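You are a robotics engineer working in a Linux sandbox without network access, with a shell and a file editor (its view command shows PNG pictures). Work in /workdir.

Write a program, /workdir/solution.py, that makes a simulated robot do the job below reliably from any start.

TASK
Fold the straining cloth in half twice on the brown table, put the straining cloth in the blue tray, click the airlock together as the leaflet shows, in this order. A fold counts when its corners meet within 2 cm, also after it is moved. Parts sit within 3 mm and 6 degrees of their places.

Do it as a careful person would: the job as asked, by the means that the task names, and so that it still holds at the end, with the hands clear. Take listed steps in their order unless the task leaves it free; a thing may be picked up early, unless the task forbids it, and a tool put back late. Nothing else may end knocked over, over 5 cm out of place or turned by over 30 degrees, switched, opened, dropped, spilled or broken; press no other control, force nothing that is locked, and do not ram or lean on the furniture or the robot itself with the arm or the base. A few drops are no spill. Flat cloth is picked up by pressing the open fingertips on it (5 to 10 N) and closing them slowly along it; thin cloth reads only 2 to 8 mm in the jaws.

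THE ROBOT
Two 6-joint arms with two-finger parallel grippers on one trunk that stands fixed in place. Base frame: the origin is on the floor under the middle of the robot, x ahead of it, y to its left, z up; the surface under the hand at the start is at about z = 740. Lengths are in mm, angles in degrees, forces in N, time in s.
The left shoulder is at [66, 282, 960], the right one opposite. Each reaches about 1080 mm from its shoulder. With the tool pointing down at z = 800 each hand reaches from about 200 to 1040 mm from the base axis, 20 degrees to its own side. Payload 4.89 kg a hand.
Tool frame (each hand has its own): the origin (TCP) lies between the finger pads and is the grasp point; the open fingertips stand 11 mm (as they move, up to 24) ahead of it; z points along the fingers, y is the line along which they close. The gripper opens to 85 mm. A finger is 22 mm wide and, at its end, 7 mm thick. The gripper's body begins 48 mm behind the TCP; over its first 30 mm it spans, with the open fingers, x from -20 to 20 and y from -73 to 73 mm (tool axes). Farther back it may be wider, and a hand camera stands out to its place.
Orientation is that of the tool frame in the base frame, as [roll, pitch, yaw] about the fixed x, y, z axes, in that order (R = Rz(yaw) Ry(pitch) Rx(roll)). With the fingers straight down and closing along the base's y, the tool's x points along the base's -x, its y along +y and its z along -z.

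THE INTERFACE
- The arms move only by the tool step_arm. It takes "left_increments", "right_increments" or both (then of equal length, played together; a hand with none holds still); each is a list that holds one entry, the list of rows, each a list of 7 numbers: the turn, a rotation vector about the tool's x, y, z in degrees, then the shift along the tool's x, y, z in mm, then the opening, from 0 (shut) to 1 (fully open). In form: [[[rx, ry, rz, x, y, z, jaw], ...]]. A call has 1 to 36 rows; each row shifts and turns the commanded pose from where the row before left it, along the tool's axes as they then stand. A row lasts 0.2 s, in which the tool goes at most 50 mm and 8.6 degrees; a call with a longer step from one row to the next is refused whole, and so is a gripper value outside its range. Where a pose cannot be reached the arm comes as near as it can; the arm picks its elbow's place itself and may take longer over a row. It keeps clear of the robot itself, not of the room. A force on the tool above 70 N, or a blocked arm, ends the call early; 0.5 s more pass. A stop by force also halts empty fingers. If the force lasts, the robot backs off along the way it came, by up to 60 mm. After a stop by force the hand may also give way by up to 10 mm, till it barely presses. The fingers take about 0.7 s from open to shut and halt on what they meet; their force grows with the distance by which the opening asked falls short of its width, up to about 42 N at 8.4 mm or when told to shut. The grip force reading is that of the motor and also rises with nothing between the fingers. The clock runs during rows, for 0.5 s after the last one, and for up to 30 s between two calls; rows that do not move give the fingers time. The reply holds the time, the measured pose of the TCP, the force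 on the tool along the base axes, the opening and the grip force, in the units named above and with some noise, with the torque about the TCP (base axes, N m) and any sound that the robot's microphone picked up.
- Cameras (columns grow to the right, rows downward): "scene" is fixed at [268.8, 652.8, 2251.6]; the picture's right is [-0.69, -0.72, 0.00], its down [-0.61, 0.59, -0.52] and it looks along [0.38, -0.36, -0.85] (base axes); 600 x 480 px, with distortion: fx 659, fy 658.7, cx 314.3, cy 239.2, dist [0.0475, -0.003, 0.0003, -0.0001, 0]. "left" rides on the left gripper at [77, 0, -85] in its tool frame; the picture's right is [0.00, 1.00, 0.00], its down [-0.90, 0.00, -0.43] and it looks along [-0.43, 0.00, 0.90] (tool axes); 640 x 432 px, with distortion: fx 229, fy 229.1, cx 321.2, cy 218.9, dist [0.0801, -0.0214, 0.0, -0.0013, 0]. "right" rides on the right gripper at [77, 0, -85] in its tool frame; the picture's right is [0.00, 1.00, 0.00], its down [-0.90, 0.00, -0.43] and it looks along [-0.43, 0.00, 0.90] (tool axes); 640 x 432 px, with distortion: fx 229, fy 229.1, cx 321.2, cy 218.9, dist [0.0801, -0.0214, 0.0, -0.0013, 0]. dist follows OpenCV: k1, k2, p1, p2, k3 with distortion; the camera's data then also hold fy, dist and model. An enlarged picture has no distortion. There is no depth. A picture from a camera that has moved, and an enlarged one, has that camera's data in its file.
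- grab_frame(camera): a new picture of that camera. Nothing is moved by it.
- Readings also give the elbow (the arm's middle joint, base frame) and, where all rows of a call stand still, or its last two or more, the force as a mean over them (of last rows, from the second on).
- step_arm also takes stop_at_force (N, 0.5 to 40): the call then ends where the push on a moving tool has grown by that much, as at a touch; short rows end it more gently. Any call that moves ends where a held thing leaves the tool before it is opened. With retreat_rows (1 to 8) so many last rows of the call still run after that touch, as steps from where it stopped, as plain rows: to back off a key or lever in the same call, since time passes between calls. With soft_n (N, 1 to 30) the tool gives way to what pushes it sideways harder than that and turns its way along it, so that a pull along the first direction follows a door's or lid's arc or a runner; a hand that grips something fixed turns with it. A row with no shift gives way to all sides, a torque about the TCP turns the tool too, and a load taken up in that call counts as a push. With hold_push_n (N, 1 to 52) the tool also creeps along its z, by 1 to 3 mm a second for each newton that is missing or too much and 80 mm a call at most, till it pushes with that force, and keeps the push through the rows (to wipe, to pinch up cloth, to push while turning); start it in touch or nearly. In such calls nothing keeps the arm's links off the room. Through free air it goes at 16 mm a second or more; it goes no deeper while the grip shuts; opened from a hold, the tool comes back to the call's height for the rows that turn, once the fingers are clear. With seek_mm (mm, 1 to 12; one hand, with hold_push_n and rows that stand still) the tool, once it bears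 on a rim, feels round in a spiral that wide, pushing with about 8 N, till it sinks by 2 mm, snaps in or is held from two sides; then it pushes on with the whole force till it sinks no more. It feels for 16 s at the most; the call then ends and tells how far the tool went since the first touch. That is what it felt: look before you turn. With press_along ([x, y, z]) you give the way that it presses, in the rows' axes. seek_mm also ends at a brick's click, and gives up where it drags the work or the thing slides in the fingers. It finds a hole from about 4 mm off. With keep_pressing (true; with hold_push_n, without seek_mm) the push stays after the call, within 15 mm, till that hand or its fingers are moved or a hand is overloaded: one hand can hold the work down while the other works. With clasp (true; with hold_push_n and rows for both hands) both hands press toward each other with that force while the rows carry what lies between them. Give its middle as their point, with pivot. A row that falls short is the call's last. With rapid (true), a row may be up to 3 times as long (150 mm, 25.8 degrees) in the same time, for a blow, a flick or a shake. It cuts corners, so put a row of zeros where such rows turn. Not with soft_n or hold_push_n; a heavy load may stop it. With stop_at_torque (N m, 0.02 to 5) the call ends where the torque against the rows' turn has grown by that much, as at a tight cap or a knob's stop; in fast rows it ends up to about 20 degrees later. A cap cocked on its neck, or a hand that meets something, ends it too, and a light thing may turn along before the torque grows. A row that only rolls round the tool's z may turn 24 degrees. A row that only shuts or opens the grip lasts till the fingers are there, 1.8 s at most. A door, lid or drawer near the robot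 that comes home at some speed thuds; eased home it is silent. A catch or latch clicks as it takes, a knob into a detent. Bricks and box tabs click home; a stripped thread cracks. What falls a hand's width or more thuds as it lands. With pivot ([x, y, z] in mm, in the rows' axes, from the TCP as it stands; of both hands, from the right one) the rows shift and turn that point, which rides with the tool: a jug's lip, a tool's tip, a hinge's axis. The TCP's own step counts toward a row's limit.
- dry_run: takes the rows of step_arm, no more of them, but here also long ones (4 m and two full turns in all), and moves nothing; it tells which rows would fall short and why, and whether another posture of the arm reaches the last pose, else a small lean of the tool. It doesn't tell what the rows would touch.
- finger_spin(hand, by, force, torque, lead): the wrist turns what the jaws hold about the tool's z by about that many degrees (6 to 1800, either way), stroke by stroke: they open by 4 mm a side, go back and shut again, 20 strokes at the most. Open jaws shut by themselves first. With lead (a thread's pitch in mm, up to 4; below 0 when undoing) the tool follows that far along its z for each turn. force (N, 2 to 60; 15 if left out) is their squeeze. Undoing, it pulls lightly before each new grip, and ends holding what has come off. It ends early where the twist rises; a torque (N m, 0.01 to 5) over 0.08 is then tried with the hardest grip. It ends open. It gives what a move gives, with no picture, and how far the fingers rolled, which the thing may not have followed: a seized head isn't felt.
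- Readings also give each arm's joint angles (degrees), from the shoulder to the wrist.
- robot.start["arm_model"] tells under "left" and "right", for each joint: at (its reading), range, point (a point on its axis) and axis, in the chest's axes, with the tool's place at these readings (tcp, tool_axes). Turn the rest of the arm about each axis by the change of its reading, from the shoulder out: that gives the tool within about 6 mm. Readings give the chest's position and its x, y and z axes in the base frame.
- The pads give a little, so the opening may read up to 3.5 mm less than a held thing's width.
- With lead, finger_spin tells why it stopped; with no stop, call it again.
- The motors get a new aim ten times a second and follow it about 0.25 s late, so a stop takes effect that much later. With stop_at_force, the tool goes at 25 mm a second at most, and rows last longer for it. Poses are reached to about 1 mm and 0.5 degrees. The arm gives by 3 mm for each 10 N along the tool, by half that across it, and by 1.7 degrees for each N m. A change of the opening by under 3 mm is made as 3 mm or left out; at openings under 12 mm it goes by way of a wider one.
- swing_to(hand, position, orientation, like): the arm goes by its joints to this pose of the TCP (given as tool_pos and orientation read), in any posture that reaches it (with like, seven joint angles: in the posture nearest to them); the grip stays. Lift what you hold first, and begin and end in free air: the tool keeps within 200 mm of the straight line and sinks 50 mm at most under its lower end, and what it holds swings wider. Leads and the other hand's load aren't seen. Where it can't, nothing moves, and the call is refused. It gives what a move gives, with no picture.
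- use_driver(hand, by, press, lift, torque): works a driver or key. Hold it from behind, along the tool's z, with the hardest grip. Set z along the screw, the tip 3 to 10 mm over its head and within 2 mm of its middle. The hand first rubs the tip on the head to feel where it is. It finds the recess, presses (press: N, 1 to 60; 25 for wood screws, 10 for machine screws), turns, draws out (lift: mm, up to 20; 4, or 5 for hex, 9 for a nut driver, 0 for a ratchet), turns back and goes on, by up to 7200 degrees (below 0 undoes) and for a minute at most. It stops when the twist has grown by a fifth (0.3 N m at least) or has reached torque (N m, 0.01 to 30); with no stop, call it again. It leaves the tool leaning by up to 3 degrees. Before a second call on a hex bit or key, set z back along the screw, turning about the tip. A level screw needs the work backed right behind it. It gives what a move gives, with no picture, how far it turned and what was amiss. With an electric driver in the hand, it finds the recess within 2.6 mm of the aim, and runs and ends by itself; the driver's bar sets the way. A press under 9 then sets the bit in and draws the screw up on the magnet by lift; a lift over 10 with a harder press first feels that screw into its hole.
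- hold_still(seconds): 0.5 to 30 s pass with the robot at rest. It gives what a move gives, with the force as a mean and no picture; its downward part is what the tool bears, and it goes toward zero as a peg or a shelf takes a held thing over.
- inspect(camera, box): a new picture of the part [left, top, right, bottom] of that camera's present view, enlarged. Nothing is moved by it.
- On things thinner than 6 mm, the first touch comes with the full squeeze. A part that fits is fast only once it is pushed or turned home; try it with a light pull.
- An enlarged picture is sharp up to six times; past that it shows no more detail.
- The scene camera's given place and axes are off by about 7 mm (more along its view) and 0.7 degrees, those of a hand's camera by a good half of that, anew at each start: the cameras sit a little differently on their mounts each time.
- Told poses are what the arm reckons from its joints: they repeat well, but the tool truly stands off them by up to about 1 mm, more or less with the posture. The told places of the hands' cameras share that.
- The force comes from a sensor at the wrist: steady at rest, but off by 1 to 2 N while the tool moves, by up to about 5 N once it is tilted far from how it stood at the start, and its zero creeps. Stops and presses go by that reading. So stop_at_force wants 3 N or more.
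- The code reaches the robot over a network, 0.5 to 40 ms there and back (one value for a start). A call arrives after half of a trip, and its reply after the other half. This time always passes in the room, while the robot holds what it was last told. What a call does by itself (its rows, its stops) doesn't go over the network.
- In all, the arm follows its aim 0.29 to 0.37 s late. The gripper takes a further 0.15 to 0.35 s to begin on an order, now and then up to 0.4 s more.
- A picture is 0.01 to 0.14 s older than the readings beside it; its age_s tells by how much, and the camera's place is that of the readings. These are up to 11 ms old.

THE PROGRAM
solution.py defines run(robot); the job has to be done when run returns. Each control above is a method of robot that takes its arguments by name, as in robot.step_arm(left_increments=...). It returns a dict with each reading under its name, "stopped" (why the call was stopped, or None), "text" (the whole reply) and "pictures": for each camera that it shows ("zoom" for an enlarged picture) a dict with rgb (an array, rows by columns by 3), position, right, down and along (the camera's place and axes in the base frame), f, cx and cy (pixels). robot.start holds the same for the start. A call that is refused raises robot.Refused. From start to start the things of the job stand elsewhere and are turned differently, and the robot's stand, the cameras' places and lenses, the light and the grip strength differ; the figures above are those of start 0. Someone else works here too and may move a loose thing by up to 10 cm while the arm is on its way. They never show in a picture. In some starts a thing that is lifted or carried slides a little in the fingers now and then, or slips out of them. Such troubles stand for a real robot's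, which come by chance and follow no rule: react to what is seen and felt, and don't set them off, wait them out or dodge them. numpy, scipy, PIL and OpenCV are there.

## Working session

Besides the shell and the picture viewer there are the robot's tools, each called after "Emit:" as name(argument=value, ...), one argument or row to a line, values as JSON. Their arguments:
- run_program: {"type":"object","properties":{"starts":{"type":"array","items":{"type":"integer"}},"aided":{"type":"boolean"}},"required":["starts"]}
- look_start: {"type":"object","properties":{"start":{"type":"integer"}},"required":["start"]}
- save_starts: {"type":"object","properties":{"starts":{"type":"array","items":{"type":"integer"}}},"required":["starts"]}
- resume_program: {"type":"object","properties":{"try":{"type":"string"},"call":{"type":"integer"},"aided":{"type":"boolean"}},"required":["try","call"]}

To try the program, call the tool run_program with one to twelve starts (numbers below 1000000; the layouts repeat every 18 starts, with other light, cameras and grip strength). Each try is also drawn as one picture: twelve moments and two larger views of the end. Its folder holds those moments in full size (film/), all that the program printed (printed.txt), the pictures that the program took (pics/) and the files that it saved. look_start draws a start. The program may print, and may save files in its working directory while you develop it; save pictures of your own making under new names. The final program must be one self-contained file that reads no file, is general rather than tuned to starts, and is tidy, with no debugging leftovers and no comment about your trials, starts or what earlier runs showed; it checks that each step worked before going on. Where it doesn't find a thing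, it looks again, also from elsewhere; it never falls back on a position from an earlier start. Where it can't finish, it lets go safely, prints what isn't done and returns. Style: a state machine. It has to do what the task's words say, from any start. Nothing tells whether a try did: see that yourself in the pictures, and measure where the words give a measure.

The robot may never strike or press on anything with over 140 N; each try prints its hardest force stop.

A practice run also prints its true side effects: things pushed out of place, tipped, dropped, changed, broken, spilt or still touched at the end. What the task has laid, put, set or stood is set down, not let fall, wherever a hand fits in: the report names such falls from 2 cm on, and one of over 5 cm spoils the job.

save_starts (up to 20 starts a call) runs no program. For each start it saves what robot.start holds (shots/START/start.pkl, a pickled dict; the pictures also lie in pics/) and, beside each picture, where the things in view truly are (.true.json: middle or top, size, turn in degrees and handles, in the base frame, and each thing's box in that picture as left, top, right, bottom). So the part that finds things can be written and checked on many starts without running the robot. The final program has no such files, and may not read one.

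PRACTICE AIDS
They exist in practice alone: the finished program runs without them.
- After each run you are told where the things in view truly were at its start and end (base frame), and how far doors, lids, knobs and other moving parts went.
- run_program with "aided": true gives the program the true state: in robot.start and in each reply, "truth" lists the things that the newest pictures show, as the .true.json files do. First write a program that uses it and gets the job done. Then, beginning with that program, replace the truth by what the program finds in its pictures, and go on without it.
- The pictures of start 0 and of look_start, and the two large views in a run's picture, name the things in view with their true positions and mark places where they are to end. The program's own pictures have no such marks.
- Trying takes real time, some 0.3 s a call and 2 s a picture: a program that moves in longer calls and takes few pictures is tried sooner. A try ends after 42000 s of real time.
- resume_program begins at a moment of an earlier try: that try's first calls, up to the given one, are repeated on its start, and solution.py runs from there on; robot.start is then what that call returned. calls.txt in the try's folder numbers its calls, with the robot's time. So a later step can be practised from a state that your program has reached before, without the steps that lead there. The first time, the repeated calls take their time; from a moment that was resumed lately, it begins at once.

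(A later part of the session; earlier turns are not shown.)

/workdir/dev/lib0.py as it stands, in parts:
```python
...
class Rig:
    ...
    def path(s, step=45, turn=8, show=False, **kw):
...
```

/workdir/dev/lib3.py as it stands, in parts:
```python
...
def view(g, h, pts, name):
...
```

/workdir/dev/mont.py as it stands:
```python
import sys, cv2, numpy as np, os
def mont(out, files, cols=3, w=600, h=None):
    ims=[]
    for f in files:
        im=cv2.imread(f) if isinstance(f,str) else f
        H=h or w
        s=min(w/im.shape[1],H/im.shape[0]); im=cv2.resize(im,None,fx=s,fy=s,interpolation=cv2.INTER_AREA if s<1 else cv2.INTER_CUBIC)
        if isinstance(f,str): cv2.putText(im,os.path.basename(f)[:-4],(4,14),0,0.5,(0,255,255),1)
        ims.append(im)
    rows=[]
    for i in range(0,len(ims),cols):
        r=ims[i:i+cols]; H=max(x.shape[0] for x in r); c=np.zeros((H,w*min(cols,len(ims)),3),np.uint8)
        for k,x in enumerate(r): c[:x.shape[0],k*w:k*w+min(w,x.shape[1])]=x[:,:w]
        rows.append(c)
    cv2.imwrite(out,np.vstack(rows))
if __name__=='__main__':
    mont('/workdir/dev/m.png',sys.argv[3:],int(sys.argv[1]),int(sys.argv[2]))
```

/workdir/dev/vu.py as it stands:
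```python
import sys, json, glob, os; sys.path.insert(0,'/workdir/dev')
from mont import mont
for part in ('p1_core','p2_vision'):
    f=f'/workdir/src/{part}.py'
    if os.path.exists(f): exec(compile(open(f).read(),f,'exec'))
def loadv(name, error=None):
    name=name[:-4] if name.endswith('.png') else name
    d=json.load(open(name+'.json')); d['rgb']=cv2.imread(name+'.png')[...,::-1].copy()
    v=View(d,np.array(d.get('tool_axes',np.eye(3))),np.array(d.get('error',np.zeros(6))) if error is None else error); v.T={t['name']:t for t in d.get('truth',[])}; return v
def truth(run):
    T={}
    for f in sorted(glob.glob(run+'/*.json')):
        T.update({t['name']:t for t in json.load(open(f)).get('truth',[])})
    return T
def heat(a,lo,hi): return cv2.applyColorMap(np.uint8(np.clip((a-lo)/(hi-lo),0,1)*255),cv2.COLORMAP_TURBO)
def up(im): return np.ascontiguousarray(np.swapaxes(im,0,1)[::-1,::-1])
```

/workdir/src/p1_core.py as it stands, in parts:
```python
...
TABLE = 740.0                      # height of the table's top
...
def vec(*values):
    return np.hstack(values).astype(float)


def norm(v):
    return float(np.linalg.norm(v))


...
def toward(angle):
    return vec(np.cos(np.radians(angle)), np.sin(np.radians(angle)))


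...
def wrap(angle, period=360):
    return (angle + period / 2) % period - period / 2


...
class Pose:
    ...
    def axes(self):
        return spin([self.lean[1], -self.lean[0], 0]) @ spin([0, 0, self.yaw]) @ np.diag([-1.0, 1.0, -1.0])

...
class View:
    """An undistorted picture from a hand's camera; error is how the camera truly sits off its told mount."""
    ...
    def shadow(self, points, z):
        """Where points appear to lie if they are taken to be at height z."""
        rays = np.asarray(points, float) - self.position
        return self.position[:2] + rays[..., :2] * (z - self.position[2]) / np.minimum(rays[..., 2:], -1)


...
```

View /workdir/dev/m.png

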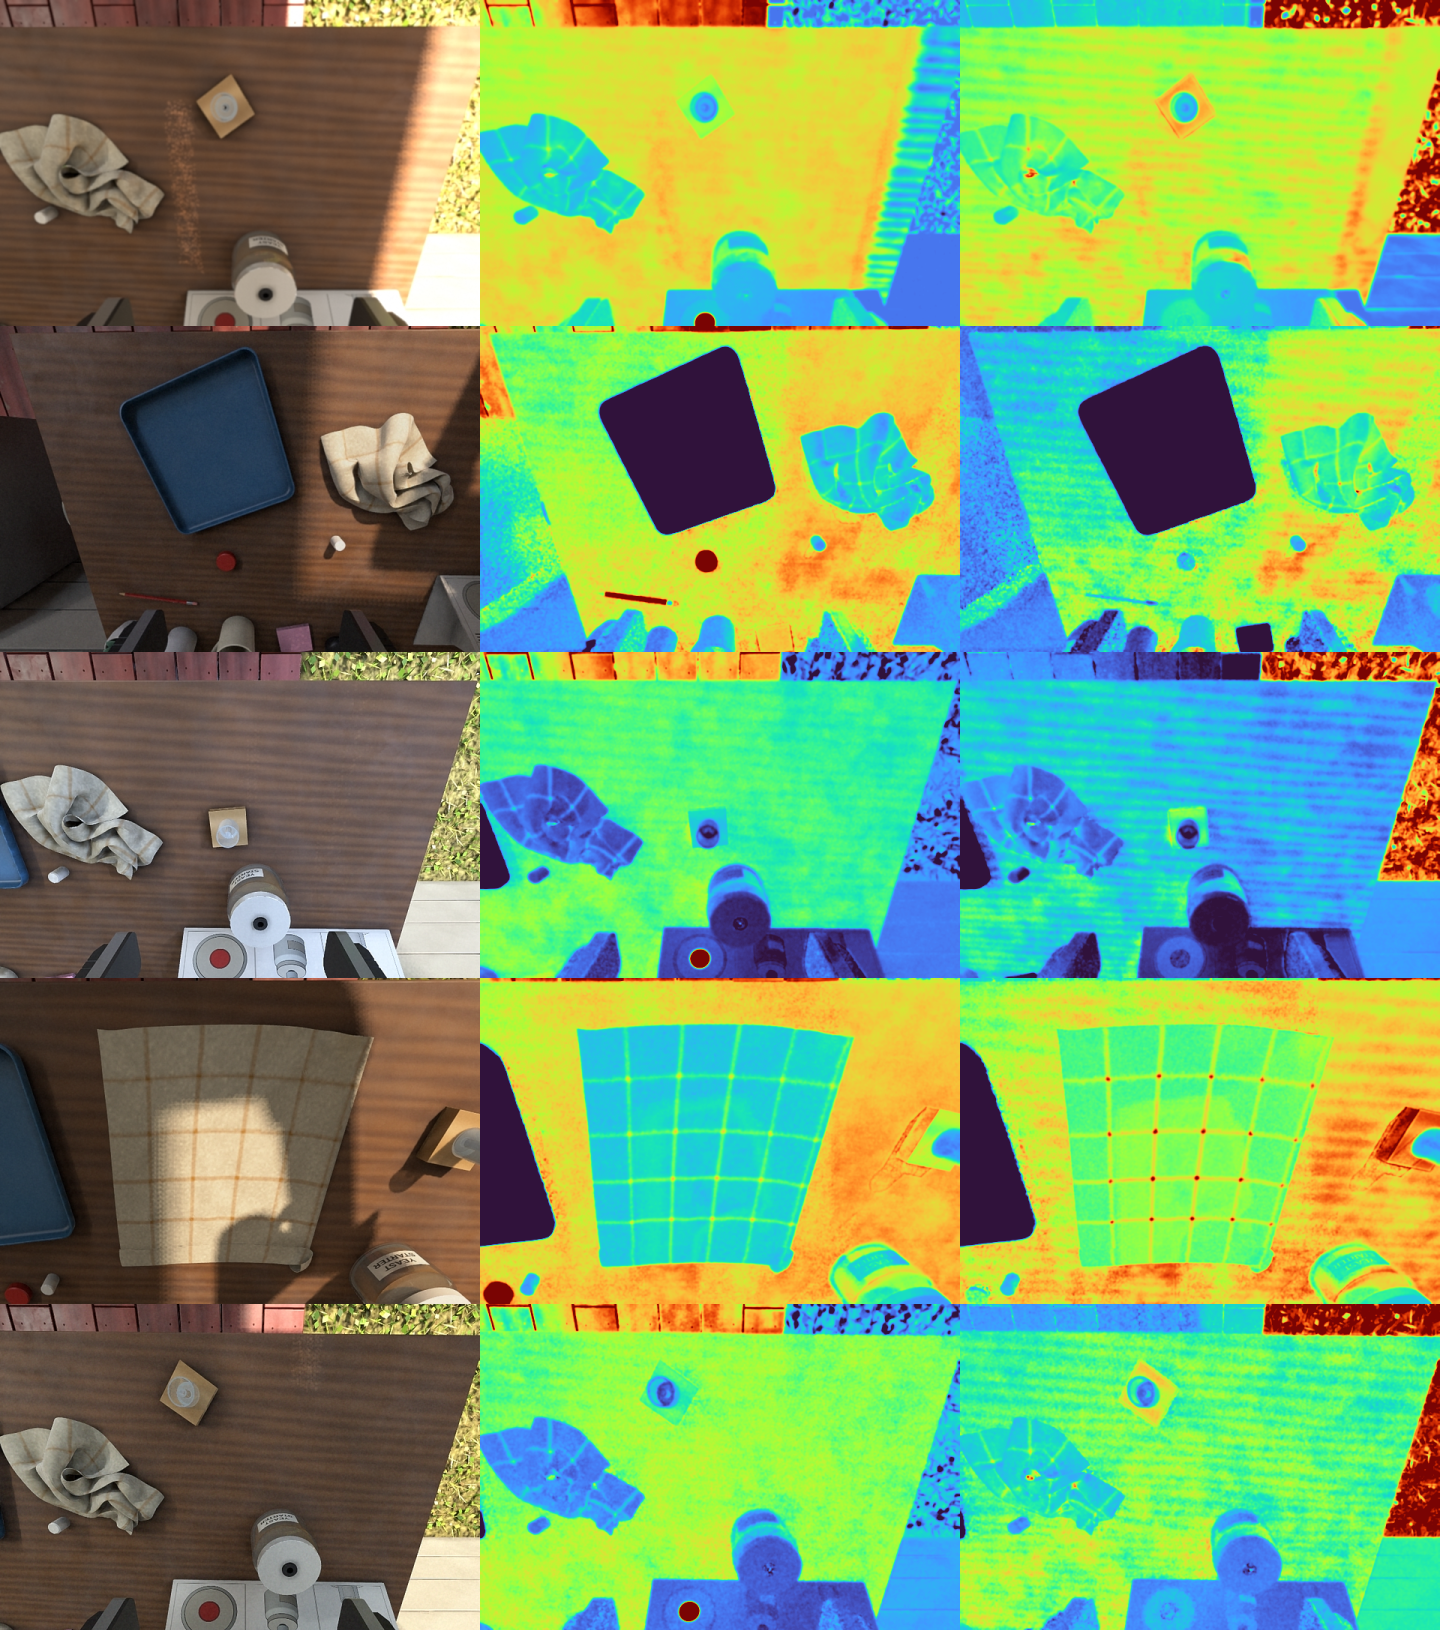

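```bash
cd /workdir; cat > src/p2_vision.py <<'E'


# ---------------------------------------------------------------- finding things

CLOTH = 334.0                      # side of the cloth
TRAY, TRAY_RIM = 230.0, TABLE + 22
LID_RADIUS, LID_TOP = 52.0, TABLE + 125
BLOCK_RADIUS, BLOCK_TOP = 43.0, TABLE + 24
CHAMBER_RADIUS, CHAMBER_TOP = 16.5, TABLE + 76
BELL_RADIUS, BELL_HEIGHT = 10.0, 32.0
CAP_RADIUS, CAP_HEIGHT = 19.5, 16.0


def disc(radius):
    reach = np.arange(-int(radius), int(radius) + 1)
    return (np.hypot(*np.meshgrid(reach, reach)) <= radius).astype(np.uint8)


def cylinder(centre, radius, top):
    return np.array([vec(centre + radius * toward(a), z) for a in range(0, 360, 15) for z in (TABLE, top)])


class Plan:
    """A view redrawn as from straight above for things at height z; columns run along x, rows along y."""

    def __init__(self, view, low, high, z, step=1.0):
        self.view, self.low, self.z, self.step = view, vec(*low), z, step
        self.x, self.y = np.meshgrid(np.arange(low[0], high[0], step), np.arange(low[1], high[1], step))
        pixels = view.pixels(np.dstack([self.x, self.y, np.full_like(self.x, z)])).astype(np.float32)
        self.seen = ((pixels > 1) & (pixels < vec(*view.rgb.shape[1::-1]) - 2)).all(2)
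        rgb = cv2.GaussianBlur(view.rgb.astype(np.float32), (0, 0), 1)
        rgb = cv2.remap(rgb, pixels[..., 0], pixels[..., 1], cv2.INTER_LINEAR, borderMode=cv2.BORDER_REPLICATE)
        self.red, self.green, self.blue = np.log(rgb + 4).transpose(2, 0, 1)
        # Warmth hardly changes between sun and shade. It is 0 for the wood, about -0.2 for white and beige things.
        self.warmth = self.red - 1.5 * self.green + 0.5 * self.blue
        if self.seen.any():
            self.warmth -= np.percentile(self.warmth[self.seen], 75)
        self.warmth[(rgb[..., 0] > 248) & (rgb[..., 1] < 224) & (rgb[..., 1] > 140)] = 0   # wood, its red overexposed
        self.bluish = self.seen & (self.blue - self.red > 0.35)
        self.pale = self.seen & (self.warmth < -0.12) & ~self.bluish

    @classmethod
    def around(cls, view, place, radius, step=0.5):
        return cls(view, place[:2] - radius, place[:2] + radius, place[2], step)

    def place(self, cells):
        return self.low + self.step * np.asarray(cells, float)

    def sample(self, image, places):
        cells = ((places - self.low) / self.step).astype(np.float32)
        return cv2.remap(image.astype(np.float32), cells[..., 0], cells[..., 1], cv2.INTER_LINEAR,
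                         borderMode=cv2.BORDER_REPLICATE)

    def mean_within(self, image, radius, hole=0):
        kernel = disc(radius / self.step).astype(np.float32)
        if hole:
            inner = disc(hole / self.step)
            kernel -= np.pad(inner, (len(kernel) - len(inner)) // 2)
        return cv2.filter2D(image.astype(np.float32), -1, kernel / kernel.sum())

    def hidden_by(self, solids):
        mask = np.zeros(self.x.shape, np.uint8)
        for points in solids:
            cells = np.clip((self.view.shadow(points, self.z) - self.low) / self.step, -1e4, 1e4)
            cv2.fillConvexPoly(mask, cv2.convexHull(cells.astype(np.int32)), 1)
        return mask > 0

    def outlines(self, mask, grain=2):
        """Outlines of the patches in a mask, largest first; gaps and specks finer than grain are dropped."""
        kernel = disc(grain / self.step)
        mask = cv2.morphologyEx(cv2.morphologyEx(mask.astype(np.uint8), cv2.MORPH_CLOSE, kernel), cv2.MORPH_OPEN, kernel)
        found = cv2.findContours(mask, cv2.RETR_EXTERNAL, cv2.CHAIN_APPROX_NONE)[0]
        return sorted((self.place(c[:, 0]).astype(np.float32) for c in found if len(c) > 12), key=area, reverse=True)

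    def circle(self, image, centre, radius, slack):
        """The middle of a circle of about that radius at which the image falls off outward, or None."""
        rays = np.array([toward(a) for a in range(0, 360, 4)])
        for slack in (slack, 2.5):
            radii = np.arange(radius - slack, radius + slack, 0.25)
            profiles = self.sample(image, centre + rays[:, None] * radii[:, None])
            rim = centre + rays * radii[gaussian_filter1d(profiles, 3, axis=1, order=1).argmin(1)][:, None]
            fit = least_squares(lambda c: np.linalg.norm(rim - c[:2], axis=1) - c[2], vec(centre, radius),
                                loss='cauchy', f_scale=0.5)
            centre, found = fit.x[:2], fit.x[2]
            radius = float(np.clip(found, 0.9 * radius, 1.1 * radius))
        self.radius = found
        return centre if np.mean(abs(fit.fun) < 0.8) > 0.55 and found == radius else None


def area(outline):
    return cv2.contourArea(np.float32(outline))


def centroid(outline):
    moments = cv2.moments(np.float32(outline))
    return vec(moments['m10'], moments['m01']) / max(moments['m00'], 1e-9)


def bounding_box(outline):
    """Middle, heading of the longer side, length and width."""
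    middle, sides, angle = cv2.minAreaRect(np.float32(outline))
    return vec(*middle), wrap(angle if sides[0] > sides[1] else angle + 90, 180), max(sides), min(sides)


def find_table_edge(view, y):
    """The x of the table's front edge: where the colour of the floor changes into that of the wood."""
    plan = Plan(view, (560, y - 200), (660, y + 200), TABLE, 0.5)
    hue = plan.red - 2 * plan.green + plan.blue
    strange = np.minimum(abs(hue - np.median(hue[:, -40:])), 0.25)
    change = gaussian_filter1d(np.median(strange, axis=0), 2, order=1)
    return float(plan.x[0, change.argmin()]) if change.min() < -0.008 else None


def find_tray(view, low, high):
    """The tray's middle and its heading (within 45 degrees of x)."""
    plan = Plan(view, low, high, TRAY_RIM)
    for outline in plan.outlines(plan.bluish)[:1]:
        middle, angle, length, width = bounding_box(outline)
        if abs(length - TRAY) < 18 and abs(width - TRAY) < 18:
            return middle, wrap(angle, 90)
    return None


def find_cap(view, low, high, z=TABLE + CAP_HEIGHT / 2):
    """The red patch of the cap's size that has wood all round it."""
    plan = Plan(view, low, high, z, 0.5)
    for outline in plan.outlines(plan.seen & (plan.warmth > 0.4)):
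        middle, _, length, width = bounding_box(outline)
        ring = centroid(outline) + (length / 2 + 6) * np.array([[toward(a) for a in range(0, 360, 10)]])
        if 33 < width < 46 and length < 62 and plan.sample(plan.pale, ring).mean() < 0.6:
            return centroid(outline)
    return None


def find_bell(view, low, high, solids=()):
    """The light patch that best matches the outline of the upright bell."""
    plan = Plan(view, low, high, TABLE + BELL_HEIGHT / 2, 0.5)
    matches = []
    for outline in plan.outlines(plan.pale & ~plan.hidden_by(solids)):
        if not 200 < area(outline) < 1600:
            continue
        middle = centroid(outline)
        model = cv2.convexHull(np.float32(view.shadow(cylinder(middle, BELL_RADIUS, TABLE + BELL_HEIGHT), plan.z)))[:, 0]
        shift = middle - centroid(model)
        shared = cv2.intersectConvexConvex(np.float32(model + shift), cv2.convexHull(outline))[0]
        ring = middle + 1.6 * (outline[None] - middle)
        if plan.sample(plan.blue, middle[None, None])[0, 0] > np.median(plan.sample(plan.blue, ring)) + 0.25:
            matches.append((shared / max(area(model), area(cv2.convexHull(outline))), middle + shift))
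    score, place = max(matches, key=lambda match: match[0], default=(0, None))
    find_bell.score = score
    return place if score > 0.6 else None


def find_jar(view, low, high):
    """The middle of the jar's lid: a round pale face that is bright up to its rim."""
    plan = Plan(view, low, high, LID_TOP)
    plain = plan.pale & (abs(plan.blue - cv2.medianBlur(plan.blue, 5)) < 0.1)
    face = plan.mean_within(plain, LID_RADIUS - 4, 26)
    spot = np.clip(plan.mean_within(plan.red, 30, 17) - plan.mean_within(plan.red, 9), 0, 1)
    rim = np.clip(plan.mean_within(plan.blue, LID_RADIUS - 1, LID_RADIUS - 6)
                  - plan.mean_within(plan.blue, LID_RADIUS + 6, LID_RADIUS + 1), 0, 1)
    score = np.where(face > 0.8, rim + 0.5 * spot, 0)
    find_jar.score = score.max()
    if score.max() < 0.3:
        return None
    guess = plan.place(np.unravel_index(score.argmax(), score.shape)[::-1])
    close = Plan.around(view, vec(guess, LID_TOP), LID_RADIUS + 12)
    found = close.circle(close.blue, guess, LID_RADIUS, 6)
    find_jar.radius = close.radius
    return found


def find_block(view, low, high, solids):
    """The middle of the block in which the chamber stands."""
    plan = Plan(view, low, high, BLOCK_TOP)
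    yellow = plan.green - plan.blue
    tan = plan.seen & (plan.warmth < -0.06) & (yellow > np.median(yellow[plan.seen]) + 0.06)
    free = ~plan.hidden_by(solids)
    score = np.where(plan.mean_within((tan | plan.pale) & free, 27) > 0.8,
                     plan.mean_within(tan & free, 31) - plan.mean_within((tan | plan.pale) & free, 62, 46), 0)
    find_block.score = score.max()
    if score.max() < 0.15:
        return None
    return plan.place(np.argwhere(score > score.max() - 0.05).mean(0)[::-1])


def find_chamber(view, place):
    """The middle of the chamber's rim, seen from straight above it against the yellowish block."""
    plan = Plan.around(view, vec(place, CHAMBER_TOP), 50)
    clear = plan.blue - plan.green
    score = plan.mean_within(clear, CHAMBER_RADIUS, 9) - plan.mean_within(clear, CHAMBER_RADIUS + 5, CHAMBER_RADIUS + 1)
    score[np.hypot(plan.x - place[0], plan.y - place[1]) > 25] = 0
    find_chamber.score = score.max()
    if score.max() < 0.08:
        return None
    found = plan.circle(clear, plan.place(np.unravel_index(score.argmax(), score.shape)[::-1]), CHAMBER_RADIUS, 3)
    find_chamber.radius = plan.radius
    return found


def mount_error(sightings, z):
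    """How a camera sits off its told mount, from where one thing at height z appeared in several views.
    Gives the error and the largest disagreement that is left."""
    def misses(unknown):
        views = [View(view.picture, view.tool_axes, unknown[:6]) for view, _ in sightings]
        rays = [view.axes.T @ (vec(place, z) - view.position) for view, place in sightings]
        return np.ravel([new.shadow(new.position + new.axes @ ray, z) - unknown[6:] for new, ray in zip(views, rays)])

    spread = vec(3, 3, 3, 0.3, 0.3, 0.3)
    fit = least_squares(lambda unknown: vec(misses(unknown) / 0.3, unknown[:6] / spread),
                        vec(np.zeros(6), sightings[-1][1]))
    return fit.x[:6], abs(misses(fit.x)).max()
E
cat > dev/t_find.py <<'E'
import sys; sys.path.insert(0,'/workdir/dev')
from vu import *
np.set_printoptions(precision=1,suppress=True,linewidth=200)
for run in sorted(glob.glob('runs/013_*')):
    T=truth(run); P=lambda n: vec(*T[n]['centre'][:2]); V=lambda n,e=None: loadv(f'{run}/{n}',e)
    d=lambda p,n: None if p is None else np.round(p-P(n),1)
    sj=[(V('L_all'),find_jar(V('L_all'),(600,0),(1080,460)))]; rr=[(round(find_jar.score,2),round(find_jar.radius,1))]
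    for k in range(3):
        v=V(f'jar{k}'); sj.append((v,find_jar(v,P('starter jar')-75,P('starter jar')+75))); rr.append(round(find_jar.radius,1))
    sc=[(V('R_far'),find_cap(V('R_far'),(820,-420),(1150,20)))]+[(V(f'cap{k}'),find_cap(V(f'cap{k}'),P('airlock cap')-50,P('airlock cap')+50)) for k in range(3)]
    if any(p is None for _,p in sj+sc): print(run,'MISS',[p for _,p in sj+sc]); continue
    eL,mL=mount_error(sj,LID_TOP); eR,mR=mount_error(sc,748)
    jar=find_jar(V('jar1',eL),P('starter jar')-75,P('starter jar')+75); r1=find_jar.radius
    blk=find_block(V('L_all',eL),(605,0),(1000,460),[cylinder(jar,56,870)])
    ch=find_chamber(V('ch',eL),P('airlock chamber')+[6,-5])
    tr=find_tray(V('R_all',eR),(560,-620),(1020,-40))
    b0=find_bell(V('R_all',eR),(620,-600),(1130,100)); s0=find_bell.score; b1=find_bell(V('bell',eR),P('airlock bell')-50,P('airlock bell')+50)
    print(run[-3:],'L',eL,f'{mL:.1f} R',eR,f'{mR:.1f}',rr,f'r={r1:.1f}')
    print('    jar',d(jar,'starter jar'),'blk',d(blk,'airlock chamber'),f'{find_block.score:.2f}','ch',d(ch,'airlock chamber'),f'{find_chamber.score:.2f} {find_chamber.radius:.1f}','cap',d(find_cap(V('R_all',eR),(620,-600),(1130,100)),'airlock cap'),'bell',d(b0,'airlock bell'),f'{s0:.2f}',d(b1,'airlock bell'),f'{find_bell.score:.2f}','tray',tr and d(tr[0],'blue tray'),tr and round(wrap(tr[1]-T['blue tray']['yaw'],90),1),'edge',find_table_edge(V('L_all',eL),200),find_table_edge(V('cloth',eR),-100))
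E
python3 dev/t_find.py
```

```text
runs/013_start216 MISS [array([909.2, 255.7]), None, None, None, array([ 966.1, -309.1]), array([ 966.2, -310.9]), array([ 968.9, -308.2]), array([ 971.7, -310.4])]
runs/013_start217 MISS [array([863., 298.]), array([868.8, 301.9]), None, None, array([ 967.4, -295.1]), array([ 971.6, -293.5]), array([ 968.7, -295.2]), array([ 967.1, -292.5])]
runs/013_start219 MISS [None, None, None, None, array([ 942.4, -295.6]), array([ 927.6, -296.3]), array([ 938.4, -295.1]), array([ 938.8, -305.4])]
runs/013_start220 MISS [None, None, None, None, array([ 972.4, -299.7]), array([ 978.3, -297.2]), array([ 974.2, -299.9]), array([ 971.7, -295.9])]
runs/013_start221 MISS [array([854.7, 263.6]), None, None, None, array([ 970.9, -315.4]), array([ 961.5, -312.5]), array([ 970.2, -317.2]), array([ 965.7, -325.5])]
runs/013_start222 MISS [array([871.1, 265.1]), None, None, None, array([ 947.3, -272.2]), array([ 949.5, -271.8]), array([ 948.2, -271.7]), array([ 947.6, -270.3])]
runs/013_start223 MISS [None, None, None, None, array([1013.8, -295.3]), array([1015. , -297.6]), array([1015. , -296.1]), array([1016.9, -296.6])]
runs/013_start224 MISS [array([885.1, 166.8]), None, None, None, array([ 999.5, -278. ]), array([1000.7, -280.8]), array([1001.7, -279.2]), array([1004.2, -280.7])]
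runs/013_start225 MISS [array([727.8, 152.3]), None, None, None, array([ 956.9, -271.8]), array([ 955.7, -272. ]), array([ 955.4, -272.8]), array([ 953.6, -271.7])]
runs/013_start229 MISS [array([898.5, 299.7]), None, None, None, array([ 957. , -293.9]), array([ 954.2, -291.3]), array([ 958. , -294.8]), array([ 954.5, -298.4])]
runs/013_start230 MISS [array([892.1, 177. ]), None, None, None, array([1070.1, -167.5]), array([1070.2, -164. ]), array([1072.6, -167.3]), array([1070.6, -169.9])]
runs/013_start232 MISS [array([949. , 268.1]), None, array([944.3, 268.4]), array([945.1, 265.4]), array([ 956.2, -284.8]), array([ 962.7, -285.8]), array([ 955.3, -283.1]), array([ 957.5, -275.4])]
```

```bash
cd /workdir; python3 - <<'E'
import sys; sys.path.insert(0,'dev')
from vu import *
ims=[]
for s in (216,219,221,225):
    run=f'runs/013_start{s}'; T=truth(run); c=vec(*T['starter jar']['centre'][:2])
    for n in ('L_all','jar1'):
        v=loadv(f'{run}/{n}'); p=Plan(v,c-75,c+75,LID_TOP,0.5)
        print(s,n,find_jar(v,c-75,c+75),find_jar.score,getattr(find_jar,'radius',None))
        ims+=[heat(p.blue,3,5.6),heat(p.warmth,-0.4,0.2)]
mont('dev/m.png',ims,8,220)
E
```

```text
216 L_all [909.24045891 255.71980056] 0.82330894 48.879349801780094
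216 jar1 None 0.887856 52.59557234898217
219 L_all None 0.8851266 51.349897009905376
219 jar1 None 1.0348201 51.246985278893256
221 L_all [854.69480905 263.62161888] 1.0209167 48.4720702465402
221 jar1 None 0.9921956 52.08577445291842
225 L_all [727.83365141 152.29333607] 1.0862012 50.21264719065579
225 jar1 None 1.1094007 49.49027033898672
```

View /workdir/dev/m.png

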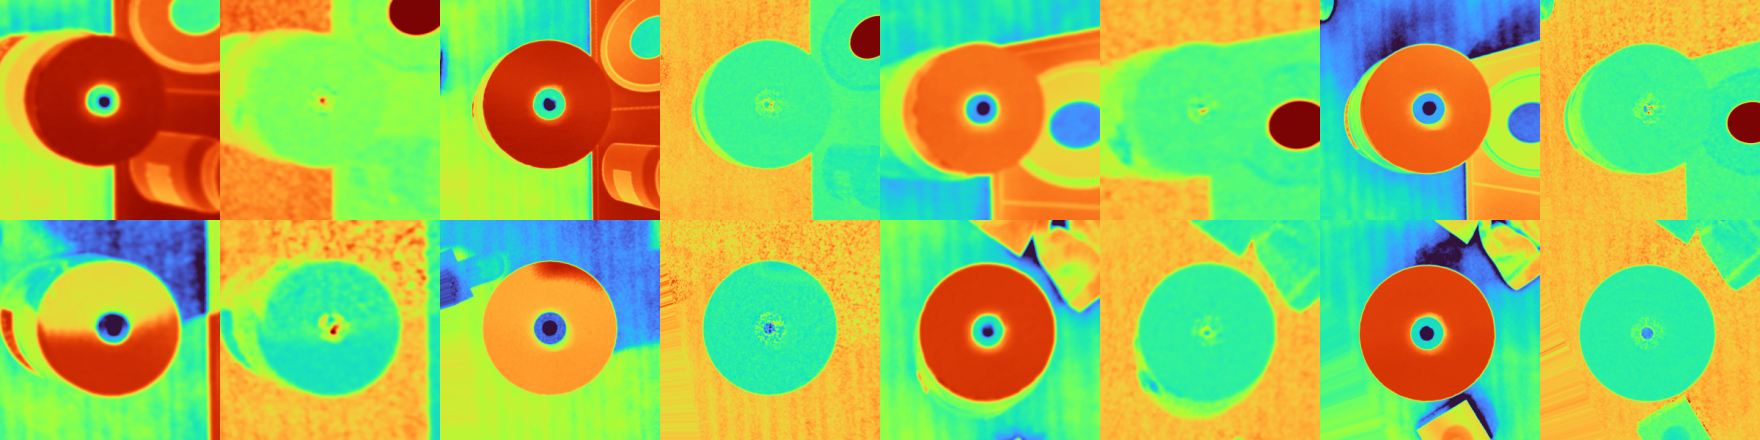

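```bash
cd /workdir; python3 - <<'E'
import re
s=open('src/p2_vision.py').read()
s=s.replace("LID_RADIUS, LID_TOP = 52.0, TABLE + 125","JAR_RADIUS, LID_RADIUS, LID_TOP = 52.0, 45.0, TABLE + 126")
open('src/p2_vision.py','w').write(s)
E
python3 dev/t_find.py
```

```text
216 L [  2.6   2.6 -12.3  -0.4  -0.6  -0.3] 0.4 R [ 1.5 -2.9 -2.2 -0.  -0.3 -0.3] 0.1 [(np.float32(1.05), np.float64(47.2)), np.float64(43.6), np.float64(43.5), np.float64(43.7)] r=46.5
    jar [-0.4 -0.5] blk [-4.8 -0.8] 0.50 ch [ 0.9 -0.7] 0.22 17.6 cap [-0.1 -0.7] bell [ 0.6 -0.6] 0.96 [ 0.1 -1. ] 0.95 tray [0.5 1.1] -0.1 edge 595.5 595.0
217 L [-1.  -3.8 -0.4  0.  -0.  -0.2] 0.2 R [-0.3  1.9 -1.  -0.1 -0.1  0. ] 0.0 [(np.float32(1.31), np.float64(46.6)), np.float64(45.9), np.float64(45.9), np.float64(45.9)] r=46.0
    jar [-1.3 -0.6] blk [-7.7  5.9] 0.47 ch [-0.8 -0.5] 0.27 17.4 cap [-0.   0.8] bell [-0.4  0.8] 0.93 [-0.3  0.8] 0.97 tray [-0.   1.2] 0.5 edge 592.0 594.0
runs/013_start219 MISS [None, array([931.9, 194.1]), array([930.8, 194.1]), array([933.3, 194.5]), array([ 942.4, -295.6]), array([ 927.6, -296.3]), array([ 938.4, -295.1]), array([ 938.8, -305.4])]
runs/013_start220 MISS [None, array([934.6, 278.2]), array([933.4, 280.4]), array([932.6, 279.9]), array([ 972.4, -299.7]), array([ 978.3, -297.2]), array([ 974.2, -299.9]), array([ 971.7, -295.9])]
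221 L [-0.6 -0.2 -0.  -0.   0.  -0.1] 0.1 R [ 5.7  0.2 -1.2  0.3  0.2  0.3] 0.2 [(np.float32(1.25), np.float64(47.1)), np.float64(45.6), np.float64(45.5), np.float64(45.5)] r=45.5
    jar [ 0.1 -1.7] blk [-0.1 -0.2] 0.47 ch [ 0.5 -1.8] 0.26 17.2 cap [ 0.3 -0.1] bell [0.3 0.1] 0.85 [-0.7 -1. ] 0.94 tray [0.4 1.1] -0.6 edge 596.5 595.0
222 L [ 0.4  5.6 -0.5 -0.3  0.1 -0.2] 0.2 R [-0.1  0.3  0.3 -0.1 -0.1 -0. ] 0.2 [(np.float32(1.27), np.float64(46.8)), np.float64(45.6), np.float64(45.7), np.float64(45.6)] r=45.7
    jar [-0.8 -0.7] blk [-0.7 -1.3] 0.49 ch [ 0.  -1.3] 0.26 17.2 cap [-0.5 -0.1] bell [-1.3  0.1] 0.89 [-1.9  0.6] 0.94 tray [-0.8  0.8] 0.0 edge 595.5 593.0
223 L [ 2.1  3.7 -5.9 -0.1 -0.4  0.1] 0.1 R [ 0.1 -0.6 -1.7  0.1 -0.1  0.1] 0.1 [(np.float32(1.33), np.float64(45.9)), np.float64(44.4), np.float64(44.3), np.float64(44.3)] r=45.7
    jar [0.2 0.3] blk [1.3 6.4] 0.47 ch [0.5 0.8] 0.22 17.5 cap [ 0.7 -0.3] bell [-0.  -1.2] 0.93 [ 0.1 -0.6] 0.94 tray [0.2 0.1] -0.5 edge 596.5 595.0
runs/013_start224 MISS [None, array([892.9, 163.5]), array([888.8, 164.3]), array([888.9, 161.1]), array([ 999.5, -278. ]), array([1000.7, -280.8]), array([1001.7, -279.2]), array([1004.2, -280.7])]
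225 L [-2.9  0.3 -0.4  0.1  0.   0.1] 0.1 R [-0.6  1.5  3.4  0.1  0.1  0.2] 0.3 [(np.float32(1.5), np.float64(46.7)), np.float64(46.0), np.float64(46.1), np.float64(46.1)] r=46.2
    jar [0.6 0.9] blk [-3.3 -2.8] 0.48 ch [0.6 0.9] 0.24 17.4 cap [ 0.9 -1. ] bell [ 1.5 -0.2] 0.97 [ 1.  -0.7] 0.97 tray [ 0.5 -0.5] -0.1 edge 594.5 594.5
229 L [ 1.8 -0.1 -2.8 -0.2 -0.1 -0.3] 0.1 R [ 3.7  1.2 -1.7  0.2 -0.   0.2] 0.1 [(np.float32(1.02), np.float64(48.5)), np.float64(46.2), np.float64(46.3), np.float64(46.3)] r=47.0
    jar [-0.9  0.2] blk [1.  4.9] 0.47 ch [-1.   0.5] 0.23 17.8 cap [0.2 1. ] bell [-0.7 -1.4] 0.95 [-0.4  1. ] 0.93 tray [1.2 0.9] 0.3 edge 593.5 597.0
230 L [-7.4  1.8 -1.2 -0.2 -0.4 -0.2] 0.0 R [ 3.9  1.4 -3.1  0.2 -0.2  0.1] 0.3 [(np.float32(1.02), np.float64(48.2)), np.float64(46.3), np.float64(46.1), np.float64(46.5)] r=46.9
    jar [-0.8 -0.6] blk [-2.1 -4.3] 0.47 ch [-1.2 -0.3] 0.24 17.6 cap [ 1.5 -0.4] bell [2.1 0.8] 0.96 [1.8 0.1] 0.95 tray [1.  1.9] 0.2 edge 595.0 596.5
232 L [-4.2  0.2  5.   0.2  0.6  0.2] 0.3 R [-5.3  0.2  3.3 -0.3 -0.  -0.3] 0.1 [(np.float32(0.79), np.float64(47.2)), np.float64(48.1), np.float64(48.3), np.float64(48.0)] r=47.0
    jar [-0.9  0.7] blk [-1.  -1.9] 0.49 ch [-0.   0.6] 0.22 17.7 cap [2.  0.1] bell [0.4 0.4] 0.95 [ 1.5 -0.3] 0.96 tray [ 0.3 -0.7] 0.2 edge 592.5 None
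```

```bash
cd /workdir; python3 - <<'E'
s=open('src/p2_vision.py').read()
a=s.index('def find_table_edge'); b=s.index('def find_tray')
s=s[:a]+'''def find_table_edge(view, y):
    """The x of the table's front edge: the strongest change of colour that runs all along y."""
    plan = Plan(view, (540, y - 200), (660, y + 200), TABLE, 0.5)
    hue = plan.red - 2 * plan.green + plan.blue
    change = sum(weight * abs(gaussian_filter1d(gaussian_filter1d(image, 8, axis=0), 2, axis=1, order=1))
                 for weight, image in ((2, hue), (1, plan.green)))
    change = np.minimum(change, 0.12).mean(0) * (plan.seen.mean(0) > 0.9)
    find_table_edge.score = change.max(), np.median(change[-80:])
    return float(plan.x[0, change.argmax()]) if change.max() > 2.5 * np.median(change[-80:]) else None


'''+s[b:]
s=s.replace('''def find_jar(view, low, high):
    """The middle of the jar's lid: a round pale face that is bright up to its rim."""''','''def find_jar(view, low, high, bare):
    """The middle of the jar's round pale lid; while that is bare, the middle of its dark grommet."""''')
s=s.replace('''    found = close.circle(close.blue, guess, LID_RADIUS, 6)
''','''    found = close.circle(-close.red, guess, GROMMET_RADIUS, 4) if bare else close.circle(close.blue, guess, LID_RADIUS, 5)
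''').replace("JAR_RADIUS, LID_RADIUS, LID_TOP = 52.0, 45.0, TABLE + 126","JAR_RADIUS, LID_RADIUS, GROMMET_RADIUS, LID_TOP = 52.0, 46.0, 11.0, TABLE + 127")
s=s.replace("""    guess = plan.place(np.unravel_index(score.argmax(), score.shape)[::-1])
    close""","""    guess = plan.peak(np.where(score > score.max() - 0.3, spot, 0) if bare else score)
    close""")
s=s.replace("plan.place(np.unravel_index(score.argmax(), score.shape)[::-1])","plan.peak(score)")
s=s.replace('''    def sample(self''','''    def peak(self, image):
        return self.place(np.unravel_index(image.argmax(), image.shape)[::-1])

    def sample(self''').replace("np.clip(plan.mean_within(plan.red, 30, 17) - plan.mean_within(plan.red, 9), 0, 1)","plan.mean_within(plan.red, 18, 12) - plan.mean_within(plan.red, 11)").replace("rim + 0.5 * spot","rim + 0.5 * np.clip(spot, 0, 1)").replace("0.9 * radius, 1.1 * radius","0.85 * radius, 1.15 * radius").replace("CHAMBER_RADIUS, CHAMBER_TOP = 16.5","CHAMBER_RADIUS, CHAMBER_TOP = 17.0")
open('src/p2_vision.py','w').write(s)
s=open('dev/t_find.py').read()
s=s.replace("(1080,460))","(1080,460),True)").replace("P('starter jar')+75))); rr","P('starter jar')+75,True))); rr").replace("P('starter jar')+75); r1","P('starter jar')+75,False); r1").replace("round(find_jar.score,2),round(find_jar.radius,1)","round(float(find_jar.score),2),round(float(find_jar.radius),1)").replace("rr.append(round(find_jar.radius,1))","rr.append(round(float(find_jar.radius),1))").replace("find_table_edge(V('cloth',eR),-100))","np.round(vec(*find_table_edge.score)*100),find_table_edge(V('cloth',eR),-100),np.round(vec(*find_table_edge.score)*100))")
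open('dev/t_find.py','w').write(s)
E
python3 dev/t_find.py
```

```text
216 L [ 1.8  2.9 -8.3 -0.3 -0.3 -0.1] 0.3 R [ 1.5 -2.9 -2.2 -0.  -0.3 -0.3] 0.1 [(1.06, 10.7), 10.5, 10.7, 10.5] r=45.3
    jar [-1.5 -0.3] blk [-6.9 -1.6] 0.50 ch [ 0.7 -0.7] 0.23 17.2 cap [-0.1 -0.7] bell [ 0.6 -0.6] 0.96 [ 0.1 -1. ] 0.95 tray [0.5 1.1] -0.1 edge 594.5 [11.  1.] 594.5 [10.  1.]
217 L [-1.1 -3.7  0.2  0.  -0.  -0.2] 0.1 R [-0.3  1.9 -1.  -0.1 -0.1  0. ] 0.0 [(1.42, 10.8), 11.0, 11.0, 11.0] r=45.6
    jar [-1.3 -0.7] blk [-7.9  5.9] 0.46 ch [-0.8 -0.5] 0.28 17.4 cap [-0.   0.8] bell [-0.4  0.8] 0.93 [-0.3  0.8] 0.97 tray [-0.   1.2] 0.5 edge 592.5 [9. 1.] 593.5 [12.  1.]
219 L [ 1.5  0.6 -7.  -0.  -0.4 -0. ] 0.2 R [ 3.3 -4.   3.8  0.2  0.4  0.1] 0.2 [(1.06, 10.6), 10.6, 10.8, 10.6] r=45.7
    jar [-2.5 -0.5] blk [ 0.2 -1.2] 0.51 ch [-0.2 -0.6] 0.26 17.3 cap [ 0.1 -0.1] bell [-1.5 -0.6] 0.91 [-1.3 -0.6] 0.95 tray [ 0.1 -0.3] 0.5 edge 593.0 [10.  1.] 593.5 [12.  1.]
220 L [ 1.4 -1.1 -3.4  0.  -0.2  0.1] 0.1 R [-0.4  2.8 -1.4 -0.1 -0.2  0. ] 0.1 [(1.0, 10.6), 10.9, 11.0, 10.9] r=46.1
    jar [-0.3 -0.7] blk [-2.2  8.4] 0.49 ch [1.3 0.2] 0.28 17.6 cap [-0.2 -0.7] bell [-0.7 -0.7] 0.94 [-1.3 -0.1] 0.95 tray [0.5 1.5] 0.0 edge 592.5 [10.  1.] 594.0 [12.  1.]
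221 L [-1.1 -0.3  1.6 -0.   0.1 -0.1] 0.2 R [ 5.7  0.2 -1.2  0.3  0.2  0.3] 0.2 [(1.38, 10.8), 11.0, 10.9, 10.9] r=44.9
    jar [ 0.1 -1.8] blk [-0.7 -0.2] 0.47 ch [ 0.6 -1.8] 0.26 17.1 cap [ 0.3 -0.1] bell [0.3 0.1] 0.85 [-0.7 -1. ] 0.94 tray [0.4 1.1] -0.6 edge 596.0 [12.  1.] 595.0 [11.  1.]
222 L [ 0.3  5.7  0.3 -0.3  0.1 -0.2] 0.2 R [-0.1  0.3  0.3 -0.1 -0.1 -0. ] 0.2 [(1.39, 10.6), 10.9, 10.9, 10.9] r=45.3
    jar [-0.8 -0.6] blk [-0.5 -1.2] 0.49 ch [ 0.2 -1.3] 0.26 17.2 cap [-0.5 -0.1] bell [-1.3  0.1] 0.89 [-1.9  0.6] 0.94 tray [-0.8  0.8] 0.0 edge 595.0 [10.  1.] 592.5 [12.  1.]
223 L [ 1.9  3.8 -4.7 -0.1 -0.4  0.2] 0.1 R [ 0.1 -0.6 -1.7  0.1 -0.1  0.1] 0.1 [(1.38, 10.4), 10.6, 10.6, 10.6] r=45.2
    jar [0.1 0.4] blk [0.9 6.6] 0.47 ch [0.5 0.8] 0.23 17.3 cap [ 0.7 -0.3] bell [-0.  -1.2] 0.93 [ 0.1 -0.6] 0.94 tray [0.2 0.1] -0.5 edge 596.5 [10.  1.] 594.5 [12.  1.]
224 L [-1.3 -1.2 -1.8  0.1 -0.2 -0.1] 0.1 R [ 0.9 -1.1 -3.7  0.1 -0.2  0.1] 0.2 [(1.21, 11.0), 11.1, 11.2, 11.0] r=46.0
    jar [-1.9 -0.6] blk [-0.3  7.1] 0.50 ch [-0.5 -1. ] 0.27 17.5 cap [0.4 1. ] bell [-0.7  0.6] 0.95 [-0.9  1. ] 0.94 tray [0.8 1.4] -0.3 edge 592.0 [11.  1.] 594.5 [11.  1.]
225 L [-3.2  0.   0.5  0.   0.1  0.1] 0.1 R [-0.6  1.5  3.4  0.1  0.1  0.2] 0.3 [(1.5, 10.9), 11.1, 11.1, 11.1] r=45.7
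    jar [0.7 0.9] blk [-3.5 -2.4] 0.48 ch [0.8 0.8] 0.25 17.3 cap [ 0.9 -1. ] bell [ 1.5 -0.2] 0.97 [ 1.  -0.7] 0.97 tray [ 0.5 -0.5] -0.1 edge 594.0 [10.  1.] 594.0 [11.  1.]
229 L [ 0.7  0.1  1.1 -0.1  0.2 -0.3] 0.1 R [ 3.7  1.2 -1.7  0.2 -0.   0.2] 0.1 [(1.11, 11.2), 11.1, 11.3, 11.2] r=45.7
    jar [-1.6  0.3] blk [-0.1  5. ] 0.47 ch [-1.1  0.4] 0.26 17.4 cap [0.2 1. ] bell [-0.7 -1.4] 0.95 [-0.4  1. ] 0.93 tray [1.2 0.9] 0.3 edge 592.5 [10.  1.] 596.5 [12.  1.]
230 L [-8.6  1.4  2.8 -0.3  0.  -0.2] 0.1 R [ 3.9  1.4 -3.1  0.2 -0.2  0.1] 0.3 [(1.09, 11.0), 11.1, 11.2, 11.2] r=45.5
    jar [-1.6 -0.3] blk [-4.1 -4.1] 0.47 ch [-1.2 -0.3] 0.25 17.3 cap [ 1.5 -0.4] bell [2.1 0.8] 0.96 [1.8 0.1] 0.95 tray [1.  1.9] 0.2 edge 593.5 [11.  1.] 595.5 [11.  2.]
232 L [-4.  -0.3  7.5  0.1  0.6 -0. ] 0.1 R [-5.3  0.2  3.3 -0.3 -0.  -0.3] 0.1 [(0.83, 10.7), 11.5, 11.7, 11.4] r=46.1
    jar [-1.7  0.8] blk [-0.7 -1.3] 0.49 ch [-0.   0.6] 0.25 17.5 cap [2.  0.1] bell [0.4 0.4] 0.95 [ 1.5 -0.3] 0.96 tray [ 0.3 -0.7] 0.2 edge 593.0 [10.  1.] None [3. 1.]
```

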